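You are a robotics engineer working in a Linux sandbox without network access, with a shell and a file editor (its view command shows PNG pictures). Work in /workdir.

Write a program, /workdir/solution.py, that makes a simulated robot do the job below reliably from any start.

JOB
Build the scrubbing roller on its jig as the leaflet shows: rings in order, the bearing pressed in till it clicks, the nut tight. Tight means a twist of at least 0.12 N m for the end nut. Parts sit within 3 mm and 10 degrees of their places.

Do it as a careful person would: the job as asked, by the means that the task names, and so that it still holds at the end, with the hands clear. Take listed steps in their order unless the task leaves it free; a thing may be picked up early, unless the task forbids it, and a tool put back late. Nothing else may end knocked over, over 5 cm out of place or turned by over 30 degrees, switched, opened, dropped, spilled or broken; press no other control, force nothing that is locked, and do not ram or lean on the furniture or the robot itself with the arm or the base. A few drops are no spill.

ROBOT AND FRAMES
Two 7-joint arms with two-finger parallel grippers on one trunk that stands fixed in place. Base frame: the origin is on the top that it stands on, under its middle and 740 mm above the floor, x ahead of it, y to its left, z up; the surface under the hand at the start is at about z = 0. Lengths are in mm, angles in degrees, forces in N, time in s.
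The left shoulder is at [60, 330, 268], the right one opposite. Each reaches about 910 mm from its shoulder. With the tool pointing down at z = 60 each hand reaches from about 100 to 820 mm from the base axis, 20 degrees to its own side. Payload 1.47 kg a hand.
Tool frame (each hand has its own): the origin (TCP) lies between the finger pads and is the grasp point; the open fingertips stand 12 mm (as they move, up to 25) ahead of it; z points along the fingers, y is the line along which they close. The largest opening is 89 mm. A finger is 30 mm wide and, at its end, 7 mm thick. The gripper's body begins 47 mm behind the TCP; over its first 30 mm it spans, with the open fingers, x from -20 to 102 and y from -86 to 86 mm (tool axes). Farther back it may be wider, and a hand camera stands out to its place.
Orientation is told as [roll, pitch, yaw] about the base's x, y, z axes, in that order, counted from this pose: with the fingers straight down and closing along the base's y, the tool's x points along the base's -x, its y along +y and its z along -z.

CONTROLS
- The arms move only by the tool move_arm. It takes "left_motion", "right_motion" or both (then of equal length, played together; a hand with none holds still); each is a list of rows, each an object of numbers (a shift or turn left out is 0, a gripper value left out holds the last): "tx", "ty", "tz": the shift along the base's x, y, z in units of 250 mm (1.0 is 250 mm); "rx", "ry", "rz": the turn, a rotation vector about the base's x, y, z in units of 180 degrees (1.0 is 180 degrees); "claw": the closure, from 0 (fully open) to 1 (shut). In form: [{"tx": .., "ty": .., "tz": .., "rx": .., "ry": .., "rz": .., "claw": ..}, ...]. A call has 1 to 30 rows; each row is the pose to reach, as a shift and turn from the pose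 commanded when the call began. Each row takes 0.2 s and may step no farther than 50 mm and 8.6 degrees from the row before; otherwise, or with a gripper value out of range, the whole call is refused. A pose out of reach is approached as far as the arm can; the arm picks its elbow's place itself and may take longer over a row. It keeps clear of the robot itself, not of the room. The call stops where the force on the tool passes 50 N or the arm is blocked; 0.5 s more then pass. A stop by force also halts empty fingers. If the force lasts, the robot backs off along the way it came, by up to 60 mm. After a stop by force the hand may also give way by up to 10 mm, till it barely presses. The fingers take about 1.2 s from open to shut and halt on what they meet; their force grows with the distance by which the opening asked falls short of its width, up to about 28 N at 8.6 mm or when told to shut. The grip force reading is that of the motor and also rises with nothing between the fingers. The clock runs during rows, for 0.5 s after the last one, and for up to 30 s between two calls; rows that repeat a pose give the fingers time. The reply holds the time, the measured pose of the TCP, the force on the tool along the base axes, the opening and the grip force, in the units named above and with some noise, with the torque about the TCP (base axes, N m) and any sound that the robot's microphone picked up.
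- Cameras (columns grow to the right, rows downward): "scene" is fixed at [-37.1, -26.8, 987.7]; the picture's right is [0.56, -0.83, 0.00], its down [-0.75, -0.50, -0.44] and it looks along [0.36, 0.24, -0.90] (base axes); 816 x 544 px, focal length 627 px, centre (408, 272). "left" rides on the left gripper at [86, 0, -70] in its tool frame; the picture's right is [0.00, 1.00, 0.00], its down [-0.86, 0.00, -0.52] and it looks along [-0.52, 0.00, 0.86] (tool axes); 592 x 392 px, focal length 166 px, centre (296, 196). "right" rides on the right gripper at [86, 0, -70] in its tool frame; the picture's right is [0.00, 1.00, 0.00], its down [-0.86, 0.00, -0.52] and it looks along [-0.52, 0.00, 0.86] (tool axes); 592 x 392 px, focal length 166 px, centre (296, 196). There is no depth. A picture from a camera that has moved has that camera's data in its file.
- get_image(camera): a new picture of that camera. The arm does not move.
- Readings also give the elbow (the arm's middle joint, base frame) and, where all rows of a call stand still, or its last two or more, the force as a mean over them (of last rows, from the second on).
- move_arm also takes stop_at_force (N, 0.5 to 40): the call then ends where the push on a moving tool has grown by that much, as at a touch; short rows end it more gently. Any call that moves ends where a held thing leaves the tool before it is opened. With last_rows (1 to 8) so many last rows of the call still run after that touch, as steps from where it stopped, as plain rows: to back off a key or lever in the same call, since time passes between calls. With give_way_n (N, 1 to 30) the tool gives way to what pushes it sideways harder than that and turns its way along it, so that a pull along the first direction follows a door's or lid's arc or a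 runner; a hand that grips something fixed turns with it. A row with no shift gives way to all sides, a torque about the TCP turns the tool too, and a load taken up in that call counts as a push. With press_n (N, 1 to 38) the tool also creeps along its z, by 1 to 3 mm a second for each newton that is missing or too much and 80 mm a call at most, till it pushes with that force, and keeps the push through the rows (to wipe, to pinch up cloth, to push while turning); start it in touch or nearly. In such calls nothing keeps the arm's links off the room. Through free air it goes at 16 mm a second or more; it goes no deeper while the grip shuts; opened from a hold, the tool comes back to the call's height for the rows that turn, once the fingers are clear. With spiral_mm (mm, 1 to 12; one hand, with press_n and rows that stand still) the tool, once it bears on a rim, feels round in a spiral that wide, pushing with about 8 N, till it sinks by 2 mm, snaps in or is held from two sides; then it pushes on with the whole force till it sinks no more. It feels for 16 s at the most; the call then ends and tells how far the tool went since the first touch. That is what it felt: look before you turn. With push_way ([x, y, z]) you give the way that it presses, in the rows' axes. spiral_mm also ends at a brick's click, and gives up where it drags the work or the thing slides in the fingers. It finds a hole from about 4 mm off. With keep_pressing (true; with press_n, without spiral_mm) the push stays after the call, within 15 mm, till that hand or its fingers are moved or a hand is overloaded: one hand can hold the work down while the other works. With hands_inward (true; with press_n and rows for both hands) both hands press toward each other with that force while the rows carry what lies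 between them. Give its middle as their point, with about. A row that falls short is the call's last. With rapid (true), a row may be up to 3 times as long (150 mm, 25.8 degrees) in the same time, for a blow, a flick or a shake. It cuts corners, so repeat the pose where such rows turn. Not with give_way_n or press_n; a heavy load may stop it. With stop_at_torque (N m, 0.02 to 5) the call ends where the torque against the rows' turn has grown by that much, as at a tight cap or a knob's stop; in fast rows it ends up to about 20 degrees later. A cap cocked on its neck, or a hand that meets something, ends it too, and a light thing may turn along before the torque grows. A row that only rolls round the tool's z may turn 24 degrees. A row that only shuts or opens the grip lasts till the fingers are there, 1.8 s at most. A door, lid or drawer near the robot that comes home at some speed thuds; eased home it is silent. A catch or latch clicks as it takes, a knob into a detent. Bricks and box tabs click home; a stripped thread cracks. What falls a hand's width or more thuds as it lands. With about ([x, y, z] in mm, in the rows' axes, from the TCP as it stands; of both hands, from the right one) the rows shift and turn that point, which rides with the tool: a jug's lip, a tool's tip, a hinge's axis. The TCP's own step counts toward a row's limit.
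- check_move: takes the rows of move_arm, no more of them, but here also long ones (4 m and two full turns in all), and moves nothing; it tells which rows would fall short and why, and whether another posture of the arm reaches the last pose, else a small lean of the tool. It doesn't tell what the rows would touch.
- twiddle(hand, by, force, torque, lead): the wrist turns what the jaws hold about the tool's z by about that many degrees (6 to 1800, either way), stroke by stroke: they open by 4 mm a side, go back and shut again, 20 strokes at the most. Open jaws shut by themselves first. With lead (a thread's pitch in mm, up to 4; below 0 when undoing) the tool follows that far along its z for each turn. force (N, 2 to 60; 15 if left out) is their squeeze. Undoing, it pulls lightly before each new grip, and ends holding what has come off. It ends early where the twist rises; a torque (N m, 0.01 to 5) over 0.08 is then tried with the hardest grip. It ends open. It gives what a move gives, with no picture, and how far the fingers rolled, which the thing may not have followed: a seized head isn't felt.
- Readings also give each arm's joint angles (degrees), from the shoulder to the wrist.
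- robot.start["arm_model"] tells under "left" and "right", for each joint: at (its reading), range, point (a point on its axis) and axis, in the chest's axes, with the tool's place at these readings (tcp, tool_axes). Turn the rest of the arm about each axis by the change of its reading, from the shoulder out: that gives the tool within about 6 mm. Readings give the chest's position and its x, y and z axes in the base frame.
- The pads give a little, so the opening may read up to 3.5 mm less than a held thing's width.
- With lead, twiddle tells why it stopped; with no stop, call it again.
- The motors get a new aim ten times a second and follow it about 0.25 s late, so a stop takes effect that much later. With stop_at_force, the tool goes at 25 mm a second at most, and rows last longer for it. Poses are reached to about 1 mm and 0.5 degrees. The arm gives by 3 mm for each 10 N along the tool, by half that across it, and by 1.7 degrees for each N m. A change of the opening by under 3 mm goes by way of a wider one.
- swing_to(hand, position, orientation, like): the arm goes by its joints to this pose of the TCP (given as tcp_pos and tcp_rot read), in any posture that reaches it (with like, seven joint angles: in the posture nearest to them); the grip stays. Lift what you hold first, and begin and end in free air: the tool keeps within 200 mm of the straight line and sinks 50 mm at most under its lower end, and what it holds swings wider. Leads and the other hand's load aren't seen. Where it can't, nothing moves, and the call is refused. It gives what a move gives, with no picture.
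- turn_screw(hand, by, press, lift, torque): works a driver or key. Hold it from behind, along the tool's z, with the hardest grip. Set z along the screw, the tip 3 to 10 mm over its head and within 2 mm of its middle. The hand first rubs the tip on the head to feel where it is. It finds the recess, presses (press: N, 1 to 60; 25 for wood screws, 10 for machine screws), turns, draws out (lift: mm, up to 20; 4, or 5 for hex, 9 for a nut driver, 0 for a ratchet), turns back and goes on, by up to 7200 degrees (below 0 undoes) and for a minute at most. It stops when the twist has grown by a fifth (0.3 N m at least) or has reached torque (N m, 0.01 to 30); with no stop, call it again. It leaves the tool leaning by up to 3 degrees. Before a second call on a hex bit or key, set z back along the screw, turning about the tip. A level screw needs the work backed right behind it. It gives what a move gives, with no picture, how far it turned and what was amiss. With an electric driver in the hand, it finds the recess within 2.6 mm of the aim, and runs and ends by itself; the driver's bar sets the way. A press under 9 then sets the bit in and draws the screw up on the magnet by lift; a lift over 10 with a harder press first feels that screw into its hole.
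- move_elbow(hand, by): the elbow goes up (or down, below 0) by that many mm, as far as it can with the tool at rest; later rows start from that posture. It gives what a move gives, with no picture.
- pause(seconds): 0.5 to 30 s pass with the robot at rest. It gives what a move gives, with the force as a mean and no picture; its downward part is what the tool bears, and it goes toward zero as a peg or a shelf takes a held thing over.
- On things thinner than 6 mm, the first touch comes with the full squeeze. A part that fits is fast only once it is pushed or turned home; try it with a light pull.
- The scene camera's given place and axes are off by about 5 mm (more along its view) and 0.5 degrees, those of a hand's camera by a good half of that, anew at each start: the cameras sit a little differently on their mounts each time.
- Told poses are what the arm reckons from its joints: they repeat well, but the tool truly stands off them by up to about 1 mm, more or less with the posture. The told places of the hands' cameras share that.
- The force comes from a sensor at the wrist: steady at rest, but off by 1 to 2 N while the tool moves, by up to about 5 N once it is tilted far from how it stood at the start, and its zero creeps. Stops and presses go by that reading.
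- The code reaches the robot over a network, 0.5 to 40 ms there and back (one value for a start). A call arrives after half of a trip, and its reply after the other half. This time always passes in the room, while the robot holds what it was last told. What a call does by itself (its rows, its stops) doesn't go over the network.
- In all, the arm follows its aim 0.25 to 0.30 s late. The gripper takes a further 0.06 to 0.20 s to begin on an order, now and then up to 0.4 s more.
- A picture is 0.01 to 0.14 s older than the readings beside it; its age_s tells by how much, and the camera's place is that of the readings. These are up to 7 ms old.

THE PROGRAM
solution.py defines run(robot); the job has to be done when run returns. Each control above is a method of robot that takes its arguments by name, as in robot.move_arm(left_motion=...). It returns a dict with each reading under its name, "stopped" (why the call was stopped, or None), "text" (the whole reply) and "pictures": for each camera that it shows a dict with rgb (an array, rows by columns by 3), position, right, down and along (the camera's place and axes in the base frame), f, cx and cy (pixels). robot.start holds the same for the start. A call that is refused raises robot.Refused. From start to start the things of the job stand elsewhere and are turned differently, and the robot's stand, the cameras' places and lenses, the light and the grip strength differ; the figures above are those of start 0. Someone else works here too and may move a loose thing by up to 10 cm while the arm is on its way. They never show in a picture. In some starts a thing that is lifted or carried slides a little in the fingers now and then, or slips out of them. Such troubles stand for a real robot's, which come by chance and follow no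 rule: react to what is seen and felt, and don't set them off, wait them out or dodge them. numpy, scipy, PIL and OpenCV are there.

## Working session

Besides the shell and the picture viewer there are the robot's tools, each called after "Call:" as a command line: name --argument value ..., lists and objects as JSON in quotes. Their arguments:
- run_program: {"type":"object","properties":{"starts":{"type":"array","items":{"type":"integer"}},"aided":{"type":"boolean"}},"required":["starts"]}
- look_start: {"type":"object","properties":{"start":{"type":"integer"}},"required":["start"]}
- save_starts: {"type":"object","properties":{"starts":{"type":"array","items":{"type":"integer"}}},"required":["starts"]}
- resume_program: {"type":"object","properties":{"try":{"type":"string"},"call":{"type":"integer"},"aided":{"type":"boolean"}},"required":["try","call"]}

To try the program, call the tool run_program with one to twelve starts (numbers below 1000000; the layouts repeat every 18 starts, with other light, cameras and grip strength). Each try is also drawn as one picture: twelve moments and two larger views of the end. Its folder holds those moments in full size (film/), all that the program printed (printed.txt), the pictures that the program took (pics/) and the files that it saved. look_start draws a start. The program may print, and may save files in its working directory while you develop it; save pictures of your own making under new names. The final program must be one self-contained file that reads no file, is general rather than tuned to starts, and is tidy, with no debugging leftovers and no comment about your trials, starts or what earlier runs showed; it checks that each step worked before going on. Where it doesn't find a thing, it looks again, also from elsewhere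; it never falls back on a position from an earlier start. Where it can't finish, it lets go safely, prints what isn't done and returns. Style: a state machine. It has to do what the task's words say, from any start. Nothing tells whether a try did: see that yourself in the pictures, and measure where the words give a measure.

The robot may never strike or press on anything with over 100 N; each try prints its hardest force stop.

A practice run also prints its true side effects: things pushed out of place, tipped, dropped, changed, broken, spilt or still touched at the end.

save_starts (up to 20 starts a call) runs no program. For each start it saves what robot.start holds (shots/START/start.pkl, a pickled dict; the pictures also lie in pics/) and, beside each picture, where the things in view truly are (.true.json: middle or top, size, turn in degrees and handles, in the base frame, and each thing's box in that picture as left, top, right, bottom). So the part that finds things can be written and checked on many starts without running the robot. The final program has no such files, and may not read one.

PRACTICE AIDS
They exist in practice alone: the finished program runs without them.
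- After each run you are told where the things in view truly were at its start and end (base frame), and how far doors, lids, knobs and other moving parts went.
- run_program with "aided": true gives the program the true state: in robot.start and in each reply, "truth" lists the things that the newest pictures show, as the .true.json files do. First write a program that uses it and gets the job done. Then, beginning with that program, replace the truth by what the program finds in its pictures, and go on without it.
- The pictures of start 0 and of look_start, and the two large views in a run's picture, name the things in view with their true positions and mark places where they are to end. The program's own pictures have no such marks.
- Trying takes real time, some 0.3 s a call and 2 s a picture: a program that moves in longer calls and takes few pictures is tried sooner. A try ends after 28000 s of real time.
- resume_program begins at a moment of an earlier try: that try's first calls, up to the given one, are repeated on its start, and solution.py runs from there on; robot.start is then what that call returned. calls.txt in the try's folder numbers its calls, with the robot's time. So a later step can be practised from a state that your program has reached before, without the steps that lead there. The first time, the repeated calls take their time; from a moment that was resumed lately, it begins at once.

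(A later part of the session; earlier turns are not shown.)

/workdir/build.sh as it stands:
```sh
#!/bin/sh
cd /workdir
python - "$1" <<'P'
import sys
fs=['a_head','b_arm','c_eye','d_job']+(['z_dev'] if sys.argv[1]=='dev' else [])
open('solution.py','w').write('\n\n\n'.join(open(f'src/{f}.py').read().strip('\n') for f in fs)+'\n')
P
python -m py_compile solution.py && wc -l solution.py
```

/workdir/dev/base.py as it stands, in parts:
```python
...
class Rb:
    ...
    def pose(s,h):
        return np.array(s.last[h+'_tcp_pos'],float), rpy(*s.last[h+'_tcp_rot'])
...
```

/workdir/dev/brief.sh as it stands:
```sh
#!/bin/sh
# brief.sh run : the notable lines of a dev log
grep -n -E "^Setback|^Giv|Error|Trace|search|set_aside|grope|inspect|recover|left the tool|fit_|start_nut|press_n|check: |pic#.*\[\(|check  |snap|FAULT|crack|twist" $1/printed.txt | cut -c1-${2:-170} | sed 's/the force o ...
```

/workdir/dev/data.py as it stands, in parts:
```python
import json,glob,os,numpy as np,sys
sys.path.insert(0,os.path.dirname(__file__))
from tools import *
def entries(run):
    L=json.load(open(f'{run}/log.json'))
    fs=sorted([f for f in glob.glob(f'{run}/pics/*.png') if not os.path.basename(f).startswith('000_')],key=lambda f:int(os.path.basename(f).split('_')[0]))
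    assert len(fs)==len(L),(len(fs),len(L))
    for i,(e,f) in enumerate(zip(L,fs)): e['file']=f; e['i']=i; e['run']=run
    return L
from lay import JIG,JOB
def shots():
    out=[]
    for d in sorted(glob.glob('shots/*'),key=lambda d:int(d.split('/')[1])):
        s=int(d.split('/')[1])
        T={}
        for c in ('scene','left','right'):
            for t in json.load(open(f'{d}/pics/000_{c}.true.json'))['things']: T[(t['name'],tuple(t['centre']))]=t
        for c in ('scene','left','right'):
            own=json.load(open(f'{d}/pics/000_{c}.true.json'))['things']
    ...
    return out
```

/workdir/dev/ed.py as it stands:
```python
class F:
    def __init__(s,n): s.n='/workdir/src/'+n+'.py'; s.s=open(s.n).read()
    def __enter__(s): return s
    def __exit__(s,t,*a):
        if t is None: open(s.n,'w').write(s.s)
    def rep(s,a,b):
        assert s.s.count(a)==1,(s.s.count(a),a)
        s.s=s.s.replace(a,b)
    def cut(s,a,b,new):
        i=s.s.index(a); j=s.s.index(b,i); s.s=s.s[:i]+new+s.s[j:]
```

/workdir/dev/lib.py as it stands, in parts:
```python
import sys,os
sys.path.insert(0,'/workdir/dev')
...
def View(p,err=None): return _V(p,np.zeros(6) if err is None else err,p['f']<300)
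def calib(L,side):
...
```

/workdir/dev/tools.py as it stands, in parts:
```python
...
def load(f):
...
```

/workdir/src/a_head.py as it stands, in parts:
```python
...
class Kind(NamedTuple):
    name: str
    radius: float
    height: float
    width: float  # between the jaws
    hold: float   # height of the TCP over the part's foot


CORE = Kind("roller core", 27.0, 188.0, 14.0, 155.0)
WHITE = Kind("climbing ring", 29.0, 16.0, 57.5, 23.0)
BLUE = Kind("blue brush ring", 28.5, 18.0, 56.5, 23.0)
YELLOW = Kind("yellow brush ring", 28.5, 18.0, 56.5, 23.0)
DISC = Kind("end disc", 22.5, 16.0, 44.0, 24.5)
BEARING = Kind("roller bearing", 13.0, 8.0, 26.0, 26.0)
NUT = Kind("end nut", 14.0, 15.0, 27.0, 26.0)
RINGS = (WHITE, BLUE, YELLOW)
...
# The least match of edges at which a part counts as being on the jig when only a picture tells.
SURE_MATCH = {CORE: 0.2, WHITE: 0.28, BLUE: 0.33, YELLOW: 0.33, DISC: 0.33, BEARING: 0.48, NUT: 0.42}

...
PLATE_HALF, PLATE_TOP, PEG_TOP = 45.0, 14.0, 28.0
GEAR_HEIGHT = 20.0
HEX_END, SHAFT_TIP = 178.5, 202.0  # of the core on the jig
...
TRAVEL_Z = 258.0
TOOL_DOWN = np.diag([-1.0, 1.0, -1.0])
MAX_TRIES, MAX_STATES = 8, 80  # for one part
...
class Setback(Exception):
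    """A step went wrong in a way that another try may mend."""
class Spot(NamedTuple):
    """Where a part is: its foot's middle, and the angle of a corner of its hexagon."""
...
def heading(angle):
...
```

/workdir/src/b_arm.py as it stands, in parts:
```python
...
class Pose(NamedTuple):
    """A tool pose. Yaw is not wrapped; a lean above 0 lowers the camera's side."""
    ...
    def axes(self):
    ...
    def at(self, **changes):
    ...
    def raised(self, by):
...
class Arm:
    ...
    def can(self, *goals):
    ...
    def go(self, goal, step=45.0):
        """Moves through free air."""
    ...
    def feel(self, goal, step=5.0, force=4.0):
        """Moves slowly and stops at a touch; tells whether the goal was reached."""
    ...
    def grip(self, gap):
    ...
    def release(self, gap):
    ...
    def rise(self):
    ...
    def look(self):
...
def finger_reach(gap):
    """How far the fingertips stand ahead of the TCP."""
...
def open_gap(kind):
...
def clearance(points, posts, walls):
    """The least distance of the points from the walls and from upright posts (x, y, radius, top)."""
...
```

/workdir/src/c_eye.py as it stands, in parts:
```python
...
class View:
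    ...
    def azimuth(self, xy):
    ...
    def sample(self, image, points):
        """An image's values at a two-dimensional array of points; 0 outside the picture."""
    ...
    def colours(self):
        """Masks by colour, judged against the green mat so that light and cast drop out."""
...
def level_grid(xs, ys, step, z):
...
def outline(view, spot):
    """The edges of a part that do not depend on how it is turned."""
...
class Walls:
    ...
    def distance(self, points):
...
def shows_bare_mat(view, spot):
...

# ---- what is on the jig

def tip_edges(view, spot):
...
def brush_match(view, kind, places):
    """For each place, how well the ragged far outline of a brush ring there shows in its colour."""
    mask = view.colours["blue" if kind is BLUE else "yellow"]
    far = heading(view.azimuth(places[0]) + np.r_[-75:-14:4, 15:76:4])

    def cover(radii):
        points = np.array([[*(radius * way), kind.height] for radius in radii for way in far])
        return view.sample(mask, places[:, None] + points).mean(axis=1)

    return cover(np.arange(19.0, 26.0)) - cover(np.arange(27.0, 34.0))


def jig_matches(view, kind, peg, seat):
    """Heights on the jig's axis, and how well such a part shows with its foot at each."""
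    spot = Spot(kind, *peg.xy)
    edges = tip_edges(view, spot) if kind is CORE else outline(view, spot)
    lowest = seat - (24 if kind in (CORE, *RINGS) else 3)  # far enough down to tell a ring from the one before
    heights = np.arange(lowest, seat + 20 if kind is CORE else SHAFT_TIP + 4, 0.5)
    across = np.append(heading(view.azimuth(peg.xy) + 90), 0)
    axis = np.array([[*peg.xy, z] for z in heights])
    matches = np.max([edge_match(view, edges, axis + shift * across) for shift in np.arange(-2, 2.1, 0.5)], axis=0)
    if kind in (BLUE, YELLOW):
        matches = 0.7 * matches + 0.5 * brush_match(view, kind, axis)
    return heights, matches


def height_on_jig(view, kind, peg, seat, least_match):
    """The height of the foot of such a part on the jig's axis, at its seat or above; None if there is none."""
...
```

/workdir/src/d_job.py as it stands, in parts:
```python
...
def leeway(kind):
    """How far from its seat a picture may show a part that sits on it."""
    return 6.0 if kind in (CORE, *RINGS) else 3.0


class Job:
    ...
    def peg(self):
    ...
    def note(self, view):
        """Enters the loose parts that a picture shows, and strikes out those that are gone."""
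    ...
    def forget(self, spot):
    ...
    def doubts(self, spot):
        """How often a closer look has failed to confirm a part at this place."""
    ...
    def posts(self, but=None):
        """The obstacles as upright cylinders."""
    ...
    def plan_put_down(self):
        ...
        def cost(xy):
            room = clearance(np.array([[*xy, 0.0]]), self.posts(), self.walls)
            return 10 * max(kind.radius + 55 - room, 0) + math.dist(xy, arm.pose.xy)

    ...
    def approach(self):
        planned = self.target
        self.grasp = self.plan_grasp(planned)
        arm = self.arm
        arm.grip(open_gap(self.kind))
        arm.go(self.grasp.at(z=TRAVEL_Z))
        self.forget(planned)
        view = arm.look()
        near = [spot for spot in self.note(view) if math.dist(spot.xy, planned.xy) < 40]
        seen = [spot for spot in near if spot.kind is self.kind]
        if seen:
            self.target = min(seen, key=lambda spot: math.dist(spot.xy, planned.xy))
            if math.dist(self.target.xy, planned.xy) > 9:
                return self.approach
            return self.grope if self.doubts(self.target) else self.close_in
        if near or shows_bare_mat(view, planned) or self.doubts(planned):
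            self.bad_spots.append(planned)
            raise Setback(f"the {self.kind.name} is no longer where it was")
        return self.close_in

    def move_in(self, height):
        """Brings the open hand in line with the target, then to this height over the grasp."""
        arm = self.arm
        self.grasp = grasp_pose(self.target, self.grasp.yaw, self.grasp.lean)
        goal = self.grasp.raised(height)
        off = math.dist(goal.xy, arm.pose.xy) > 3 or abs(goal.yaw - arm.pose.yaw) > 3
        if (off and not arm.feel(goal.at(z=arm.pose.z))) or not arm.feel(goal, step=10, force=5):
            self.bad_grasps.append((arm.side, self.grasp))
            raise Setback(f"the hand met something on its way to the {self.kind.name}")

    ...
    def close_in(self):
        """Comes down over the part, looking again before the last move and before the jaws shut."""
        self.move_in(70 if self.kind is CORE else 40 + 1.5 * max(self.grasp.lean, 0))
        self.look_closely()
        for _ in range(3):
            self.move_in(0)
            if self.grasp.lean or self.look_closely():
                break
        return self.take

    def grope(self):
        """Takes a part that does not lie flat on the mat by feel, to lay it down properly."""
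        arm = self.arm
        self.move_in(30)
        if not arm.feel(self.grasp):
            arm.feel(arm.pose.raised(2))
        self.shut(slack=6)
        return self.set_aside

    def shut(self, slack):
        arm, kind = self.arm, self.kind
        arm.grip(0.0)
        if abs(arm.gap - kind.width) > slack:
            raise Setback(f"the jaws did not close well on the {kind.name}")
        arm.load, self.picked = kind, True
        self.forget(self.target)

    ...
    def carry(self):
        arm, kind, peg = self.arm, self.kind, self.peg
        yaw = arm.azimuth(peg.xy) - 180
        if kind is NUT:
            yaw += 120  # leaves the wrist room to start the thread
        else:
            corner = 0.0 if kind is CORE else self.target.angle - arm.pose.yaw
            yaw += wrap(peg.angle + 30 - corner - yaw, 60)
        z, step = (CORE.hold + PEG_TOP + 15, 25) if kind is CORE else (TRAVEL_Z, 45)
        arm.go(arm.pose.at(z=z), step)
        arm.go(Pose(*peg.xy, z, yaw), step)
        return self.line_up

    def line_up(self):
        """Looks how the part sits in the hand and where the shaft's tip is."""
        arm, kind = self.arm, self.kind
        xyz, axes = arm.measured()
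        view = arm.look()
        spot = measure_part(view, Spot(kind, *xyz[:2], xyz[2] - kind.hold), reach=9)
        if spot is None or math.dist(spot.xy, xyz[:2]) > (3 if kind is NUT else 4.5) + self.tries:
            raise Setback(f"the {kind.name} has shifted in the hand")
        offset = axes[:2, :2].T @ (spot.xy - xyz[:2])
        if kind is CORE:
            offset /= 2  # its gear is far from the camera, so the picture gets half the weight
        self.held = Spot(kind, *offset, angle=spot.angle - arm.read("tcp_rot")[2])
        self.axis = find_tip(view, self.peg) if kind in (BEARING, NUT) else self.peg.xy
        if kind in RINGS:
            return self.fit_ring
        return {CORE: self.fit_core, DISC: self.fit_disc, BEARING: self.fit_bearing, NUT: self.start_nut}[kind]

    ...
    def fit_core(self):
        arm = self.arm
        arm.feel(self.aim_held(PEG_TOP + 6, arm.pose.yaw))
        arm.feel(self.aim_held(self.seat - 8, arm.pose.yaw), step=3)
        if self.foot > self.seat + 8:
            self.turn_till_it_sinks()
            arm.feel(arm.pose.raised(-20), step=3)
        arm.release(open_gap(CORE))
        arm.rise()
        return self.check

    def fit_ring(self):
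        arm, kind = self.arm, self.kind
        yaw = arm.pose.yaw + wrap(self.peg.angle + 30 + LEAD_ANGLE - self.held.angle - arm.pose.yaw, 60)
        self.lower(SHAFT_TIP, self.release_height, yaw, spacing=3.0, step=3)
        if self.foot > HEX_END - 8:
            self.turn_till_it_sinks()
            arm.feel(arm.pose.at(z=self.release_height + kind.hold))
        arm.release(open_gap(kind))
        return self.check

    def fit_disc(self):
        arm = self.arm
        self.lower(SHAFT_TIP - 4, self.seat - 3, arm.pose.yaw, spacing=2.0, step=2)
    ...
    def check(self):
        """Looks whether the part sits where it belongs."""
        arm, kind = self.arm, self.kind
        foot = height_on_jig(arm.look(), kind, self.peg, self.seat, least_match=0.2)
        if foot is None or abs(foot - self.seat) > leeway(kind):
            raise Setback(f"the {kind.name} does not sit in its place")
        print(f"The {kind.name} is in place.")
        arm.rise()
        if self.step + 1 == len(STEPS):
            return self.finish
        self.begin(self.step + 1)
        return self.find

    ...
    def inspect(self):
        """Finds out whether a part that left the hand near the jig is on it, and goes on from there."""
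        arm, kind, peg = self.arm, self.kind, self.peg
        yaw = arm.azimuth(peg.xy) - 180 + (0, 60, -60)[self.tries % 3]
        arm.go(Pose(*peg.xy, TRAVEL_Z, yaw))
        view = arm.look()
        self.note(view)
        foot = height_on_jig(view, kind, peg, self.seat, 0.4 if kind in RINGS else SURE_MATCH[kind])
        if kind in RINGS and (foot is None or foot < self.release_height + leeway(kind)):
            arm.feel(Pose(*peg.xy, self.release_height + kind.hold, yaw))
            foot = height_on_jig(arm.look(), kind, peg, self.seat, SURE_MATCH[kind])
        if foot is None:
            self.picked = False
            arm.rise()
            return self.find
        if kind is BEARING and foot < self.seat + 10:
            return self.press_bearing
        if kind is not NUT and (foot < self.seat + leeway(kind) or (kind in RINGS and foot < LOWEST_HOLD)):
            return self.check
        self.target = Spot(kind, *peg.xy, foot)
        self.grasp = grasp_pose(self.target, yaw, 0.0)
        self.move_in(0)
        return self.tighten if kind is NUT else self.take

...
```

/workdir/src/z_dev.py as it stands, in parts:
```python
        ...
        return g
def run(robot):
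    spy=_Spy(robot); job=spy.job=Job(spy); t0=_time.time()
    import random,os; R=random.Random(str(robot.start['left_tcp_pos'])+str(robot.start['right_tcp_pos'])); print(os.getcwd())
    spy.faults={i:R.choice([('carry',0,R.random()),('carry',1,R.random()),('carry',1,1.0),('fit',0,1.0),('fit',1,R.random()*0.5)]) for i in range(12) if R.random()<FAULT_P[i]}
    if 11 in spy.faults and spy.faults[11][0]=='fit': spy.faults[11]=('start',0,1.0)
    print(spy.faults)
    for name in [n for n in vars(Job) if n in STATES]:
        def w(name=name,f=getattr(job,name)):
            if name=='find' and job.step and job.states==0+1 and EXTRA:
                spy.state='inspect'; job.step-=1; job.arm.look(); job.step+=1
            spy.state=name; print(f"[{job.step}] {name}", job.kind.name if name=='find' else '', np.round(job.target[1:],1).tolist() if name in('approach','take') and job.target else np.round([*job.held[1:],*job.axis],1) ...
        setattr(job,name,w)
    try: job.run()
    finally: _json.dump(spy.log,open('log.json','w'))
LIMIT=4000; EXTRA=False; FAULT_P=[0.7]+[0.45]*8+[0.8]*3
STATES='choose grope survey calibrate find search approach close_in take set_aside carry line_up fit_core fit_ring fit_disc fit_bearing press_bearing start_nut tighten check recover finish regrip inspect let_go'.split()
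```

```bash
cd /workdir && cat > /tmp/p.py <<'P'
import sys; sys.path.insert(0,'dev')
from ed import F
with F('a_head') as f:
    f.rep('''    name: str
    radius''','''    name: str
    colour: str
    radius''')
    for a,c in (('"roller core"','dark'),('"climbing ring"','white'),('"blue brush ring"','blue'),('"yellow brush ring"','yellow'),('"end disc"','dark'),('"roller bearing"','grey'),('"end nut"','red')):
        f.rep('Kind(%s, '%a,'Kind(%s, "%s", '%(a,c))
    f.rep('SURE_MATCH = {CORE: 0.2, WHITE','SURE_MATCH = {WHITE')
with F('c_eye') as f:
    f.rep('''    mask = view.colours["blue" if kind is BLUE else "yellow"]
''','')
    f.rep('view.sample(mask, places[:, None] + points)','view.sample(view.colours[kind.colour], places[:, None] + points)')
    f.rep('''# ---- what is on the jig
''','''def find_on_rim(view, spot):
    """A part near a spot that stands on its rim, seen from straight above; its angle is that of its axis."""
    kind = spot.kind
    grid = level_grid((spot.x - 65, spot.x + 65), (spot.y - 65, spot.y + 65), 1.0, kind.radius)
    labels, count = ndimage.label(view.sample(view.colours[kind.colour], grid) > 0.5)
    for label in range(1, count + 1):
        cells = grid[labels == label][:, :2]
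        if len(cells) > kind.radius * kind.height:
            spreads, ways = np.linalg.eigh(np.cov(cells.T))
            thickness, length = np.sqrt(12 * spreads)
            if 1.4 * kind.radius < length < 2.5 * kind.radius and thickness < 0.75 * length:
                return Spot(kind, *cells.mean(axis=0), angle=math.degrees(math.atan2(ways[1, 0], ways[0, 0])))
    return None


# ---- what is on the jig
''')
    f.cut('''def jig_matches''','''    across = np.append''','''def jig_matches(view, kind, peg, seat):
    """Heights on the jig's axis, and how well such a part shows with its foot at each."""
    edges = outline(view, Spot(kind, *peg.xy))
    lowest = seat - (24 if kind in RINGS else 3)  # far enough down to tell a ring from the one before
    heights = np.arange(lowest, SHAFT_TIP + 4, 0.5)
''')
with F('d_job') as f:
    f.rep('return 6.0 if kind in (CORE, *RINGS) else 3.0','return 6.0 if kind in RINGS else 3.0')
    f.cut('''        if seen:
            self.target = min''','    def move_in','''        self.target = min(seen, key=lambda spot: math.dist(spot.xy, planned.xy), default=planned)
        if math.dist(self.target.xy, planned.xy) > 9:
            return self.approach
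        if not seen and (near or shows_bare_mat(view, planned)):
            self.bad_spots.append(planned)
            raise Setback(f"the {self.kind.name} is no longer where it was")
        if self.doubts(self.target) and self.kind is not CORE:
            return self.study
        return self.close_in

''')
    f.cut('''    def grope''','''    def shut''','''    def study(self):
        """Looks from straight above at a part that does not lie flat on the mat."""
        arm = self.arm
        camera_shift = arm.pose.axes[:2] @ CAMERA_PLACE
        above = Pose(*(self.target.xy - camera_shift), *arm.pose[2:])
        if arm.can(above):
            arm.go(above)
        view = arm.look()
        standing = find_on_rim(view, self.target)
        if standing:
            self.target = standing
            return self.tip_over
        if shows_bare_mat(view, self.target):
            raise Setback(f"the {self.kind.name} is no longer where it was")
        arm.go(self.grasp.at(z=TRAVEL_Z))
        return self.grope

    def tip_over(self):
        """Lays a part that stands on its rim flat, by a push of the shut fingers high up on its face."""
        arm, spot, kind = self.arm, self.target, self.kind
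        z = 1.4 * kind.radius + finger_reach(0)
        pushes = [[Pose(*(spot.xy + side * shift * heading(spot.angle)), z, arm.azimuth(spot.xy) - 180 + twist)
                   for shift in (-kind.height / 2 - 30, 0.3 * kind.radius)]
                  for side in (-1, 1) for twist in range(-90, 91, 45)]
        start, end = max(pushes, key=lambda push: min(self.room(pose, 0.0, spot) for pose in push))
        arm.grip(0.0)
        arm.go(start.at(z=TRAVEL_Z))
        if arm.feel(start, step=10):
            arm.feel(end)
        arm.rise()
        arm.grip(open_gap(kind))
        self.bad_spots.clear()
        self.note(arm.look())
        return self.find

    def grope(self):
        """Takes a part that lies askew by feel, to lay it down properly."""
        arm = self.arm
        self.move_in(30)
        if not arm.feel(self.grasp):
            arm.feel(arm.pose.raised(2))
        self.shut(slack=6)
        return self.set_aside

''')
    f.rep('''            room = clearance(np.array([[*xy, 0.0]]), self.posts(), self.walls)
''','''            doubtful = [(*spot.xy, kind.radius, GEAR_HEIGHT) for spot in self.bad_spots]
            room = clearance(np.array([[*xy, 0.0]]), self.posts() + doubtful, self.walls)
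''')
    f.rep('''        z, step = (CORE.hold + PEG_TOP + 15, 25) if kind is CORE else (TRAVEL_Z, 45)
''','''        z, step = (CORE.hold + PEG_TOP + 15, 10) if kind is CORE else (TRAVEL_Z, 22)
''')
    f.rep('''        arm.release(open_gap(CORE))
        arm.rise()
        return self.check
''','''        arm.release(open_gap(CORE))
        arm.rise()
        return self.check

    def feel_core(self):
        """The height of the foot of the core on the jig, by a touch on its tip; None if it is not there."""
        arm = self.arm
        tip = Pose(*self.peg.xy, SHAFT_TIP + finger_reach(0), arm.pose.yaw)
        arm.go(tip.at(z=TRAVEL_Z))
        arm.grip(0.0)
        missed = arm.feel(tip.raised(-10), step=2, force=3)
        foot = self.seat + arm.pose.z - tip.z
        arm.rise()
        arm.grip(open_gap(CORE))
        return None if missed else foot
''')
    f.rep('''        foot = height_on_jig(arm.look(), kind, self.peg, self.seat, least_match=0.2)
''','''        foot = self.feel_core() if kind is CORE else height_on_jig(arm.look(), kind, self.peg, self.seat, 0.2)
''')
    f.rep('"""Looks whether the part sits where it belongs."""','"""Makes sure that the part sits where it belongs."""')
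    f.cut('''        foot = height_on_jig(view, kind, peg, self.seat, 0.4''','''        if kind in RINGS and (foot is None''','''        if kind is CORE:
            foot = self.feel_core()
        else:
            foot = height_on_jig(view, kind, peg, self.seat, 0.4 if kind in RINGS else SURE_MATCH[kind])
''')
    f.rep('''        self.move_in(0)
        return self.tighten if kind is NUT else self.take
''','''        if kind is not NUT:
            return self.grope
        self.move_in(0)
        return self.tighten
''')
with F('a_head') as f:
    f.rep('''TOOL_DOWN =''','''CAMERA_PLACE = (86.0, 0.0, -70.0)  # in the tool frame
TOOL_DOWN =''')
with F('z_dev') as f:
    f.rep('''def run(robot):
''','''def _stand(job):
    arm=job.arm; kind=job.kind; sp=job.target; yaw=arm.azimuth(sp.xy)
    yaw=arm.pose.yaw
    g=Pose(*sp.xy,kind.height/2+9,yaw,-50); g=g.at(x=g.x-8*g.axes[0,2],y=g.y-8*g.axes[1,2],z=max(g.z+8,27))
    arm.rise(); arm.go(g.at(z=150)); arm.feel(g); arm.grip(0); arm.go(g.at(z=150)); arm.go(g.at(z=150,lean=32)); arm.feel(g.at(z=15,lean=32),step=3)
    arm.grip(open_gap(kind)); arm.feel(arm.pose.raised(80)); arm.go(arm.pose.at(z=TRAVEL_Z,lean=0)); job.forget(sp)
    raise Setback('STOOD it up')
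def run(robot):
    import sys; out=sys.stdout; sys.stdout=open('dev.txt','w',buffering=1)
    try: _run(robot)
    finally:
        sys.stdout=out
        L=[l[:90] for l in open('dev.txt') if l.startswith(('Setb','Giv','The roller is'))]; print(''.join(L[-12:]))
def _run(robot):
''')
    f.rep('''            spy.state=name; print''','''            if name=='take' and job.step in STAND and not job.grasp.lean and 330<job.arm.distance(job.target.xy)<520 and job.room(job.grasp,80,job.target)>15:
                STAND.remove(job.step); print('STAND'); _stand(job)
            spy.state=name; print''')
    f.rep("FAULT_P=[0.7]+[0.45]*8+[0.8]*3","FAULT_P=[1]+[0.0]*8+[0.0]*3; STAND=[1,2,3,5,8,10,11]")
    f.rep("STATES='choose","STATES='study tip_over choose")
P
python /tmp/p.py && ./build.sh dev; sed -i 's/printed.txt/dev.txt/' dev/brief.sh; grep -n printed dev/*.py
cat > /tmp/q.py <<'P'
import sys; sys.path.insert(0,'dev')
from lib import *
run='runs/020_start19'
L=entries(run); cal={s:calib(L,s)[0] for s in ('left','right')}
for e in L:
    if e['state']=='approach' and e['step']==6:
        v=View(load(e['file']),cal[e['cam']]); T=[(t['centre'],t['yaw']) for t in e['truth'] if t['name']==YELLOW.name and t['centre'][2]<40]
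        r=find_on_rim(v,Spot(YELLOW,*e['target'][:2])); print(e['i'],r and np.round(r[1:]),T)
P
python /tmp/q.py
```

```text
1380 solution.py
62 [ 398.  344.    0. -155.] [([399.0, 343.0, 29.0], -63.0)]
63 [ 398.  343.    0. -158.] [([399.0, 343.0, 29.0], -63.0)]
67 [ 399.  344.    0. -155.] [([399.0, 343.0, 29.0], -63.0)]
68 [ 398.  343.    0. -159.] [([399.0, 343.0, 29.0], -63.0)]
69 [ 403.  366.    0. -152.] [([404.0, 366.0, 29.0], -59.0)]
73 [ 403.  367.    0. -150.] [([404.0, 366.0, 29.0], -59.0)]
79 [ 401.  369.    0. -151.] [([403.0, 368.0, 28.0], -59.0)]
95 [ 403.  367.    0. -153.] [([403.0, 368.0, 28.0], -59.0)]
110 [ 402.  367.    0. -152.] [([403.0, 368.0, 28.0], -59.0)]
111 [ 405.  361.    0. -152.] [([406.0, 361.0, 28.0], -59.0)]
112 [ 405.  361.    0. -151.] [([406.0, 361.0, 28.0], -59.0)]
113 [ 406.  362.    0. -151.] [([407.0, 361.0, 28.0], -58.0)]
114 [ 406.  361.    0. -150.] [([407.0, 361.0, 28.0], -58.0)]
115 [ 406.  362.    0. -151.] [([406.0, 362.0, 28.0], -58.0)]
116 [ 403.  361.    0. -149.] [([404.0, 362.0, 28.0], -57.0)]
117 [ 405.  361.    0. -149.] [([406.0, 361.0, 28.0], -57.0)]
132 [ 406.  361.    0. -149.] [([406.0, 361.0, 28.0], -57.0)]
133 [ 405.  361.    0. -149.] [([406.0, 361.0, 28.0], -57.0)]
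134 [ 403.  362.    0. -148.] [([404.0, 362.0, 28.0], -56.0)]
135 [ 406.  361.    0. -148.] [([407.0, 361.0, 28.0], -56.0)]
136 [ 406.  361.    0. -149.] [([407.0, 362.0, 28.0], -56.0)]
137 [ 406.  361.    0. -148.] [([407.0, 361.0, 28.0], -55.0)]
```

Call:
run_program --starts '[25,27,28,30,31,32]' --aided true

```text
start 25: the program ran to its end; ended at 757 s after 329 calls; force stops 0; side effects: none; picture: runs/021_start25/film.png
truly, at the start (base frame, mm): roller core middle [334.0, 84.0, 94.0], turned 120.0 degrees; climbing ring middle [249.0, 466.0, 8.0], turned 149.0 degrees; blue brush ring middle [491.0, -92.0, 9.0], turned 99.0 degrees; yellow brush ring middle [227.0, 48.0, 9.0], turned -94.0 degrees; blue brush ring middle [452.0, 330.0, 9.0], turned 67.0 degrees; blue brush ring middle [321.0, 331.0, 9.0], turned 81.0 degrees; yellow brush ring middle [355.0, -32.0, 9.0], turned -99.0 degrees; blue brush ring middle [349.0, 430.0, 9.0], turned -160.0 degrees; climbing ring middle [355.0, -135.0, 8.0], turned -79.0 degrees; end disc middle [448.0, 71.0, 8.0], turned -119.0 degrees; roller bearing middle [358.0, 563.0, 4.0], turned -108.0 degrees; end nut middle [459.0, 201.0, 8.0], turned -74.0 degrees; roller leaflet middle [620.0, 220.0, 133.0], turned -90.0 degrees; carton of skimmer baskets middle [655.0, -200.0, 70.0], turned -94.0 degrees; carton of backwash hose middle [655.0, 650.0, 40.0], turned -92.0 degrees
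truly, at the end (base frame, mm): roller core middle [350.0, 200.0, 108.0], turned 147.0 degrees; climbing ring middle [350.0, 200.0, 42.0], turned 87.0 degrees; blue brush ring middle [350.0, 200.0, 149.0], turned -92.0 degrees; yellow brush ring middle [350.0, 200.0, 77.0], turned -33.0 degrees; blue brush ring middle [350.0, 200.0, 95.0], turned -150.0 degrees; blue brush ring middle [350.0, 200.0, 59.0], turned -33.0 degrees; yellow brush ring middle [350.0, 200.0, 131.0], turned -95.0 degrees; blue brush ring middle [350.0, 200.0, 113.0], turned 149.0 degrees; climbing ring middle [350.0, 200.0, 166.0], turned -33.0 degrees; end disc middle [350.0, 200.0, 182.0], turned 26.0 degrees; roller bearing middle [350.0, 200.0, 189.0], turned -102.0 degrees; end nut middle [350.0, 200.0, 202.0], turned -45.0 degrees; valve rotor middle [290.0, 890.0, 50.0], turned -60.0 degrees
Setback: the roller core slipped out of the hand.
Setback: STOOD it up.
The roller is built: rings in order, bearing clicked in, nut tight.

start 27: the program ran to its end; ended at 1466 s after 825 calls; force stops 1, the hardest at 58 N; side effects: none; picture: runs/021_start27/film.png
truly, at the start (base frame, mm): roller core middle [441.0, -358.0, 94.0], turned 97.0 degrees; climbing ring middle [351.0, -388.0, 8.0], turned -70.0 degrees; blue brush ring middle [321.0, -563.0, 9.0], turned -68.0 degrees; yellow brush ring middle [210.0, 166.0, 9.0], turned -145.0 degrees; blue brush ring middle [345.0, 20.0, 9.0], turned -152.0 degrees; blue brush ring middle [228.0, -423.0, 9.0], turned -27.0 degrees; yellow brush ring middle [266.0, -97.0, 9.0], turned 71.0 degrees; blue brush ring middle [473.0, -229.0, 9.0], turned 149.0 degrees; climbing ring middle [196.0, -279.0, 8.0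], turned 150.0 degrees; end disc middle [488.0, -44.0, 8.0], turned 20.0 degrees; roller bearing middle [442.0, -132.0, 4.0], turned 77.0 degrees; end nut middle [510.0, -367.0, 8.0], turned -67.0 degrees; roller leaflet middle [649.0, -190.0, 133.0], turned -89.0 degrees; carton of backwash hose middle [655.0, 250.0, 40.0], turned -92.0 degrees
truly, at the end (base frame, mm): roller core middle [350.0, -200.0, 108.0], turned 150.0 degrees; climbing ring middle [350.0, -200.0, 166.0], turned -30.0 degrees; blue brush ring middle [350.0, -200.0, 113.0], turned -28.0 degrees; yellow brush ring middle [350.0, -200.0, 131.0], turned 150.0 degrees; blue brush ring middle [350.0, -200.0, 149.0], turned -150.0 degrees; blue brush ring middle [350.0, -200.0, 59.0], turned 30.0 degrees; yellow brush ring middle [350.0, -200.0, 77.0], turned 30.0 degrees; blue brush ring middle [350.0, -200.0, 95.0], turned 150.0 degrees; climbing ring middle [350.0, -200.0, 42.0], turned -150.0 degrees; end disc middle [350.0, -200.0, 182.0], turned 33.0 degrees; roller bearing middle [350.0, -200.0, 189.0], turned 36.0 degrees; end nut middle [476.0, -355.0, 13.0], turned -101.0 degrees; thrust collar middle [235.0, 588.0, 4.0], turned -90.0 degrees; spider gasket middle [275.0, 695.0, 9.0], turned -70.0 degrees; valve rotor middle [290.0, 490.0, 50.0], turned -60.0 degrees; valve lid middle [459.0, 505.0, 28.0], turned -90.0 degrees
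Setback: the blue brush ring is not under the hand.
Setback: the blue brush ring is no longer where it was.
Setback: the end disc is no longer where it was.
Setback: the right arm did not get where it was sent.
Setback: STOOD it up.
Setback: the end nut is not under the hand.
Setback: the end nut is not under the hand.
Setback: the end nut is not under the hand.
Setback: the end nut is not under the hand.
Setback: the end nut is not under the hand.
Setback: the end nut is not under the hand.
Giving up. Not done: end nut

start 28: the program ran to its end; ended at 436 s after 279 calls; force stops 0; side effects: none; picture: runs/021_start28/film.png
truly, at the start (base frame, mm): roller core middle [488.0, 21.0, 94.0], turned -69.0 degrees; climbing ring middle [402.0, 467.0, 8.0], turned 125.0 degrees; blue brush ring middle [222.0, 229.0, 9.0], turned -99.0 degrees; yellow brush ring middle [413.0, 278.0, 9.0], turned -163.0 degrees; blue brush ring middle [201.0, 376.0, 9.0], turned 116.0 degrees; blue brush ring middle [381.0, -5.0, 9.0], turned 9.0 degrees; yellow brush ring middle [473.0, -122.0, 9.0], turned -44.0 degrees; blue brush ring middle [103.0, 515.0, 9.0], turned 99.0 degrees; climbing ring middle [153.0, -19.0, 8.0], turned 135.0 degrees; end disc middle [501.0, 447.0, 8.0], turned 169.0 degrees; roller bearing middle [521.0, 291.0, 4.0], turned -56.0 degrees; end nut middle [511.0, 182.0, 8.0], turned -142.0 degrees; carton of skimmer baskets middle [655.0, -200.0, 70.0], turned -94.0 degrees; roller leaflet middle [664.0, 200.0, 133.0], turned -90.0 degrees
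truly, at the end (base frame, mm): roller core middle [391.0, 31.0, 26.0], turned 2.0 degrees; climbing ring middle [402.0, 467.0, 8.0], turned 125.0 degrees; blue brush ring middle [222.0, 229.0, 9.0], turned -99.0 degrees; yellow brush ring middle [413.0, 278.0, 9.0], turned -163.0 degrees; blue brush ring middle [201.0, 376.0, 9.0], turned 116.0 degrees; blue brush ring middle [381.0, -6.0, 9.0], turned 9.0 degrees; yellow brush ring middle [473.0, -122.0, 9.0], turned -44.0 degrees; blue brush ring middle [103.0, 515.0, 9.0], turned 99.0 degrees; climbing ring middle [153.0, -19.0, 8.0], turned 135.0 degrees; end disc middle [501.0, 447.0, 8.0], turned 169.0 degrees; roller bearing middle [521.0, 291.0, 4.0], turned -56.0 degrees; end nut middle [511.0, 182.0, 8.0], turned -142.0 degrees; valve rotor middle [290.0, 890.0, 50.0], turned -60.0 degrees
Setback: the roller core slipped out of the hand.
Setback: the roller core is not under the hand.
Setback: the roller core is no longer where it was.
Setback: no roller core is to be seen.
Setback: the roller core is not under the hand.
Setback: the roller core is not under the hand.
Setback: no roller core is to be seen.
Setback: the roller core is not under the hand.
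Giving up. Not done: roller core, climbing ring, blue brush ring, yellow brush ring, blue

start 30: the program ran to its end; ended at 431 s after 269 calls; force stops 0; side effects: none; picture: runs/021_start30/film.png
truly, at the start (base frame, mm): roller core middle [496.0, -31.0, 94.0], turned -119.0 degrees; climbing ring middle [365.0, 327.0, 8.0], turned 121.0 degrees; blue brush ring middle [266.0, 419.0, 9.0], turned 106.0 degrees; yellow brush ring middle [184.0, 217.0, 9.0], turned -63.0 degrees; blue brush ring middle [115.0, 440.0, 9.0], turned 174.0 degrees; blue brush ring middle [317.0, -134.0, 9.0], turned 168.0 degrees; yellow brush ring middle [225.0, 101.0, 9.0], turned 114.0 degrees; blue brush ring middle [470.0, 376.0, 9.0], turned -35.0 degrees; climbing ring middle [469.0, -173.0, 8.0], turned 142.0 degrees; end disc middle [509.0, 200.0, 8.0], turned 106.0 degrees; roller bearing middle [497.0, 298.0, 4.0], turned -30.0 degrees; end nut middle [426.0, 242.0, 8.0], turned -26.0 degrees; roller leaflet middle [664.0, 200.0, 133.0], turned -90.0 degrees; carton of skimmer baskets middle [655.0, -200.0, 70.0], turned -94.0 degrees
truly, at the end (base frame, mm): roller core middle [403.0, -61.0, 16.0], turned 97.0 degrees; climbing ring middle [365.0, 327.0, 8.0], turned 121.0 degrees; blue brush ring middle [266.0, 419.0, 9.0], turned 106.0 degrees; yellow brush ring middle [184.0, 217.0, 9.0], turned -63.0 degrees; blue brush ring middle [115.0, 440.0, 9.0], turned 174.0 degrees; blue brush ring middle [318.0, -139.0, 9.0], turned 167.0 degrees; yellow brush ring middle [225.0, 101.0, 9.0], turned 114.0 degrees; blue brush ring middle [470.0, 376.0, 9.0], turned -35.0 degrees; climbing ring middle [469.0, -173.0, 8.0], turned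 142.0 degrees; end disc middle [509.0, 200.0, 8.0], turned 106.0 degrees; roller bearing middle [497.0, 298.0, 4.0], turned -30.0 degrees; end nut middle [426.0, 242.0, 8.0], turned -26.0 degrees; valve rotor middle [290.0, 890.0, 50.0], turned -60.0 degrees
Setback: the roller core slipped out of the hand.
Setback: no roller core is to be seen.
Setback: no roller core is to be seen.
Setback: no roller core is to be seen.
Setback: no roller core is to be seen.
Setback: no roller core is to be seen.
Setback: no roller core is to be seen.
Setback: no roller core is to be seen.
Giving up. Not done: roller core, climbing ring, blue brush ring, yellow brush ring, blue

start 31: the program ran to its end; ended at 1100 s after 539 calls; force stops 1, the hardest at 50 N; side effects: none; picture: runs/021_start31/film.png
truly, at the start (base frame, mm): roller core middle [390.0, -350.0, 94.0], turned -41.0 degrees; climbing ring middle [251.0, -262.0, 8.0], turned 68.0 degrees; blue brush ring middle [154.0, -17.0, 9.0], turned -60.0 degrees; yellow brush ring middle [242.0, 108.0, 9.0], turned 53.0 degrees; blue brush ring middle [420.0, -17.0, 9.0], turned 35.0 degrees; blue brush ring middle [502.0, -436.0, 9.0], turned 17.0 degrees; yellow brush ring middle [153.0, -261.0, 9.0], turned -60.0 degrees; blue brush ring middle [276.0, -87.0, 9.0], turned 135.0 degrees; climbing ring middle [160.0, -147.0, 8.0], turned 18.0 degrees; end disc middle [251.0, 9.0, 8.0], turned -159.0 degrees; roller bearing middle [522.0, 12.0, 4.0], turned -77.0 degrees; end nut middle [298.0, -481.0, 8.0], turned 20.0 degrees; roller leaflet middle [665.0, -196.0, 133.0], turned -91.0 degrees; carton of backwash hose middle [655.0, 250.0, 40.0], turned -92.0 degrees; carton of skimmer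 baskets middle [655.0, -600.0, 70.0], turned -94.0 degrees
truly, at the end (base frame, mm): roller core middle [350.0, -200.0, 108.0], turned -34.0 degrees; climbing ring middle [350.0, -200.0, 42.0], turned 149.0 degrees; blue brush ring middle [350.0, -200.0, 95.0], turned -96.0 degrees; yellow brush ring middle [350.0, -200.0, 131.0], turned 28.0 degrees; blue brush ring middle [350.0, -200.0, 59.0], turned 25.0 degrees; blue brush ring middle [350.0, -200.0, 113.0], turned -154.0 degrees; yellow brush ring middle [350.0, -200.0, 77.0], turned -35.0 degrees; blue brush ring middle [350.0, -200.0, 149.0], turned -154.0 degrees; climbing ring middle [350.0, -200.0, 166.0], turned 28.0 degrees; end disc middle [350.0, -200.0, 182.0], turned -155.0 degrees; roller bearing middle [350.0, -200.0, 189.0], turned -105.0 degrees; end nut middle [350.0, -200.0, 202.0], turned -23.0 degrees; thrust collar middle [235.0, 588.0, 4.0], turned -90.0 degrees; spider gasket middle [275.0, 695.0, 9.0], turned -70.0 degrees; valve rotor middle [290.0, 490.0, 50.0], turned -60.0 degrees; valve lid middle [459.0, 505.0, 28.0], turned -90.0 degrees
Setback: the roller core slipped out of the hand.
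Setback: the hand met something on its way to the climbing ring.
Setback: STOOD it up.
Setback: the blue brush ring is not under the hand.
Setback: the blue brush ring is not under the hand.
Setback: the blue brush ring is not under the hand.
Setback: STOOD it up.
Setback: the blue brush ring is not under the hand.
Setback: the left arm did not get where it was sent.
Setback: STOOD it up.
The roller is built: rings in order, bearing clicked in, nut tight.

start 32: the program ran to its end; ended at 978 s after 570 calls; force stops 0; side effects: none; picture: runs/021_start32/film.png
truly, at the start (base frame, mm): roller core middle [130.0, -79.0, 94.0], turned -128.0 degrees; climbing ring middle [258.0, 193.0, 8.0], turned 154.0 degrees; blue brush ring middle [411.0, -143.0, 9.0], turned 140.0 degrees; yellow brush ring middle [446.0, 364.0, 9.0], turned -3.0 degrees; blue brush ring middle [265.0, 346.0, 9.0], turned 45.0 degrees; blue brush ring middle [389.0, -33.0, 9.0], turned -133.0 degrees; yellow brush ring middle [157.0, -256.0, 9.0], turned 0.0 degrees; blue brush ring middle [96.0, 93.0, 9.0], turned -33.0 degrees; climbing ring middle [290.0, -75.0, 8.0], turned 56.0 degrees; end disc middle [418.0, 108.0, 8.0], turned 144.0 degrees; roller bearing middle [191.0, 74.0, 4.0], turned 155.0 degrees; end nut middle [207.0, -60.0, 8.0], turned 97.0 degrees; roller leaflet middle [605.0, 28.0, 133.0], turned -91.0 degrees; carton of skimmer baskets middle [605.0, -350.0, 70.0], turned -94.0 degrees; carton of backwash hose middle [605.0, 500.0, 40.0], turned -92.0 degrees
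truly, at the end (base frame, mm): roller core middle [300.0, 50.0, 108.0], turned -150.0 degrees; climbing ring middle [300.0, 50.0, 42.0], turned 151.0 degrees; blue brush ring middle [300.0, 49.0, 113.0], turned 150.0 degrees; yellow brush ring middle [300.0, 50.0, 131.0], turned -28.0 degrees; blue brush ring middle [300.0, 50.0, 149.0], turned -30.0 degrees; blue brush ring middle [300.0, 50.0, 59.0], turned -150.0 degrees; yellow brush ring middle [300.0, 50.0, 77.0], turned 30.0 degrees; blue brush ring middle [300.0, 50.0, 95.0], turned -30.0 degrees; climbing ring middle [283.0, -93.0, 29.0], turned -27.0 degrees; end disc middle [418.0, 108.0, 8.0], turned 144.0 degrees; roller bearing middle [191.0, 74.0, 4.0], turned 155.0 degrees; end nut middle [207.0, -60.0, 8.0], turned 97.0 degrees; valve rotor middle [240.0, 740.0, 50.0], turned -60.0 degrees; thrust collar middle [185.0, 838.0, 4.0], turned -90.0 degrees; valve lid middle [409.0, 755.0, 28.0], turned -90.0 degrees; spider gasket middle [225.0, 945.0, 9.0], turned -70.0 degrees
Setback: STOOD it up.
Setback: the blue brush ring is not under the hand.
Setback: the blue brush ring slipped out of the hand.
Setback: no climbing ring is to be seen.
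Setback: no climbing ring is to be seen.
Setback: no climbing ring is to be seen.
Setback: no climbing ring is to be seen.
Setback: no climbing ring is to be seen.
Setback: no climbing ring is to be seen.
Setback: no climbing ring is to be seen.
Setback: no climbing ring is to be seen.
Giving up. Not done: climbing ring, end disc, roller bearing, end nut
```

```bash
cd /workdir && for s in 25 27 28 30 31 32; do echo == $s; sed -n 2p runs/021_start$s/dev.txt; grep -n -E "^Setback|^Giv|FAULT|set_aside|grope|inspect|study|tip_over|STAND" runs/021_start$s/dev.txt | cut -c1-70 | sed 's/Setback: the//' | head -42 | paste -sd'|' ; done
```

```text
== 25
{0: ('carry', 0, 0.7897196531781976)}
64:    FAULT injected ('carry', 0, 0.7897196531781976)|66: roller core slipped out of the hand.|70:[0] inspect   |378:STAND|390:Setback: STOOD it up.
== 27
{0: ('fit', 0, 1.0)}
74:    FAULT injected ('fit', 0, 1.0)|76: roller core slipped out of the hand.|80:[0] inspect   |112:[1] set_aside   |165:STAND|177:Setback: STOOD it up.|191: blue brush ring is not under the hand.|209: blue brush ring is not under the hand.|220: blue brush ring is no longer where it was.|302: blue brush ring is not under the hand.|318:[4] study   |321:[4] tip_over   |352: hand met something on its way to the blue brush ring.|378:[4] set_aside   |425:STAND|437:Setback: STOOD it up.|451: blue brush ring is not under the hand.|526: blue brush ring is not under the hand.|542: blue brush ring is no longer where it was.|580:[7] study   |583:[7] tip_over   |658: end disc is no longer where it was.|676:[9] set_aside   |730:STAND|734: right arm did not get where it was sent.|796:[11] set_aside   |813:STAND|825:Setback: STOOD it up.|838: end nut is not under the hand.|868:[11] study   |871:[11] tip_over   |889: end nut is not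 under the hand.|919:[11] study   |922:[11] tip_over   |939: end nut is not under the hand.|959:[11] study   |962:[11] tip_over   |979: end nut is not under the hand.|999:[11] study   |1002:[11] tip_over   |1019: end nut is not under the hand.|1039:[11] study   
== 28
{0: ('carry', 1, 0.8010861155344915)}
66:    FAULT injected ('carry', 0, 0.8010861155344915)|68: roller core slipped out of the hand.|72:[0] inspect   |115: roller core is not under the hand.|141: roller core is no longer where it was.|174:Setback: no roller core is to be seen.|218: roller core is not under the hand.|250: roller core is not under the hand.|284:Setback: no roller core is to be seen.|328: roller core is not under the hand.|332:Giving up. Not done: roller core, climbing ring, blue brush ring, 
== 30
{0: ('carry', 1, 1.0)}
68:    FAULT injected ('carry', 0, 1.0)|70: roller core slipped out of the hand.|74:[0] inspect   |112:Setback: no roller core is to be seen.|145:Setback: no roller core is to be seen.|178:Setback: no roller core is to be seen.|211:Setback: no roller core is to be seen.|244:Setback: no roller core is to be seen.|277:Setback: no roller core is to be seen.|310:Setback: no roller core is to be seen.|313:Giving up. Not done: roller core, climbing ring, blue brush ring, 
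== 31
{0: ('fit', 1, 0.15971165490209266)}
78:    FAULT injected ('fit', 0, 0.15971165490209266)|80: roller core slipped out of the hand.|84:[0] inspect   |110: hand met something on its way to the climbing ring.|155:STAND|167:Setback: STOOD it up.|181: blue brush ring is not under the hand.|227:[3] set_aside   |272: blue brush ring is not under the hand.|317: blue brush ring is not under the hand.|334:STAND|346:Setback: STOOD it up.|419: blue brush ring is not under the hand.|458:[7] study   |461:[7] tip_over   |523:STAND|527: left arm did not get where it was sent.|620:[10] set_aside   |636:STAND|648:Setback: STOOD it up.
== 32
{0: ('carry', 0, 0.7320394415620332)}
67:    FAULT injected ('carry', 0, 0.7320394415620332)|69: roller core slipped out of the hand.|116:STAND|128:Setback: STOOD it up.|171:STAND|183:Setback: STOOD it up.|227:[3] set_aside   |268: blue brush ring is not under the hand.|304:[4] set_aside   |355: blue brush ring slipped out of the hand.|398:[6] set_aside   |485:Setback: no climbing ring is to be seen.|518:Setback: no climbing ring is to be seen.|551:Setback: no climbing ring is to be seen.|584:Setback: no climbing ring is to be seen.|617:Setback: no climbing ring is to be seen.|650:Setback: no climbing ring is to be seen.|683:Setback: no climbing ring is to be seen.|716:Setback: no climbing ring is to be seen.|719:Giving up. Not done: climbing ring, end disc, roller bearing, end 
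```

```bash
cd /workdir && grep -n -B4 "did not get" runs/021_start27/dev.txt runs/021_start31/dev.txt | cut -c1-230; grep -n -B3 -A3 "FAULT" runs/021_start28/dev.txt runs/021_start30/dev.txt | cut -c1-170;  grep -n -B5 "met something" runs/021_start31/dev.txt | cut -c1-190
```

```text
runs/021_start27/dev.txt-730-STAND
runs/021_start27/dev.txt-731-    1028 r [441.0, -130.8, 257.6] [-0.2, 0.3, -122.6] F [-0.6, -0.1, 0.4] gap 47.5  ['hardest press of base, trunk or arm so far: 50 N']
runs/021_start27/dev.txt-732-    1030 r [440.9, -136.1, 157.8] [0.2, 47.5, -122.1] F [1.2, 0.6, 25.9] gap 47.5  ['hardest press of base, trunk or arm so far: 50 N']
runs/021_start27/dev.txt-733-    1031 r [448.7, -143.1, 159.2] [-0.1, 47.4, -124.7] F [0.7, -0.1, 1.3] gap 47.5  ['hardest press of base, trunk or arm so far: 50 N', 'stopped in row 1 (right hand): the force on the tool passed its
runs/021_start27/dev.txt:734:Setback: the right arm did not get where it was sent.
--
runs/021_start31/dev.txt-523-STAND
runs/021_start31/dev.txt-524-    711 l [159.5, -146.8, 258.0] [0.1, 0.1, -168.9] F [-0.3, 0.7, -0.2] gap 79.6  
runs/021_start31/dev.txt-525-    712 l [157.7, -147.7, 238.9] [0.2, 9.0, -168.7] F [-0.3, 0.5, 0.0] gap 79.6  
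runs/021_start31/dev.txt-526-    713 l [157.8, -147.7, 238.9] [0.2, 9.0, -168.7] F [-0.5, 0.5, -0.2] gap 79.6  
runs/021_start31/dev.txt:527:Setback: the left arm did not get where it was sent.
runs/021_start28/dev.txt-63-    126 r [487.4, 22.7, 155.0] [0.2, 0.0, -132.9] F [-0.2, 0.1, 0.3] gap 13.9  
runs/021_start28/dev.txt-64-[0] carry   
runs/021_start28/dev.txt-65-    127 r [487.2, 22.5, 197.6] [0.1, -0.1, -132.9] F [0.0, 0.5, -0.7] gap 13.9  
runs/021_start28/dev.txt:66:    FAULT injected ('carry', 0, 0.8010861155344915)
runs/021_start28/dev.txt-67-    134 r [385.5, 167.2, 198.2] [-0.2, -0.2, -98.7] F [-0.1, 0.3, 0.3] gap 0.0  
runs/021_start28/dev.txt-68-Setback: the roller core slipped out of the hand.
runs/021_start28/dev.txt-69-[0] recover   
--
runs/021_start30/dev.txt-65-    122 r [496.3, -30.4, 154.7] [0.0, 0.1, -124.0] F [-0.1, 0.0, 0.1] gap 14.0  
runs/021_start30/dev.txt-66-[0] carry   
runs/021_start30/dev.txt-67-    123 r [496.3, -30.2, 198.2] [0.0, 0.1, -124.0] F [-0.1, 0.0, -1.1] gap 14.0  
runs/021_start30/dev.txt:68:    FAULT injected ('carry', 0, 1.0)
runs/021_start30/dev.txt-69-    132 r [363.5, 187.0, 198.1] [0.1, 0.1, -92.0] F [0.3, -0.3, 0.1] gap 14.0  
runs/021_start30/dev.txt-70-Setback: the roller core slipped out of the hand.
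runs/021_start30/dev.txt-71-[0] recover   
105-[1] close_in   
106-    170 r [247.2, -262.9, 258.1] [0.5, -0.1, -176.3] F [0.0, 0.0, 0.0] gap 79.2 {'stop_at_force': 4.0} 
107-    178 r [247.4, -263.1, 63.4] [-0.2, 0.0, -176.3] F [-0.1, 0.0, 0.1] gap 79.2 {'stop_at_force': 5} 
108-    pic#21 right 
109-    179 r [248.1, -262.6, 62.4] [-0.2, 0.0, -176.3] F [-0.2, 0.1, 0.0] gap 79.2 {'stop_at_force': 5} 
110:Setback: the hand met something on its way to the climbing ring.
```

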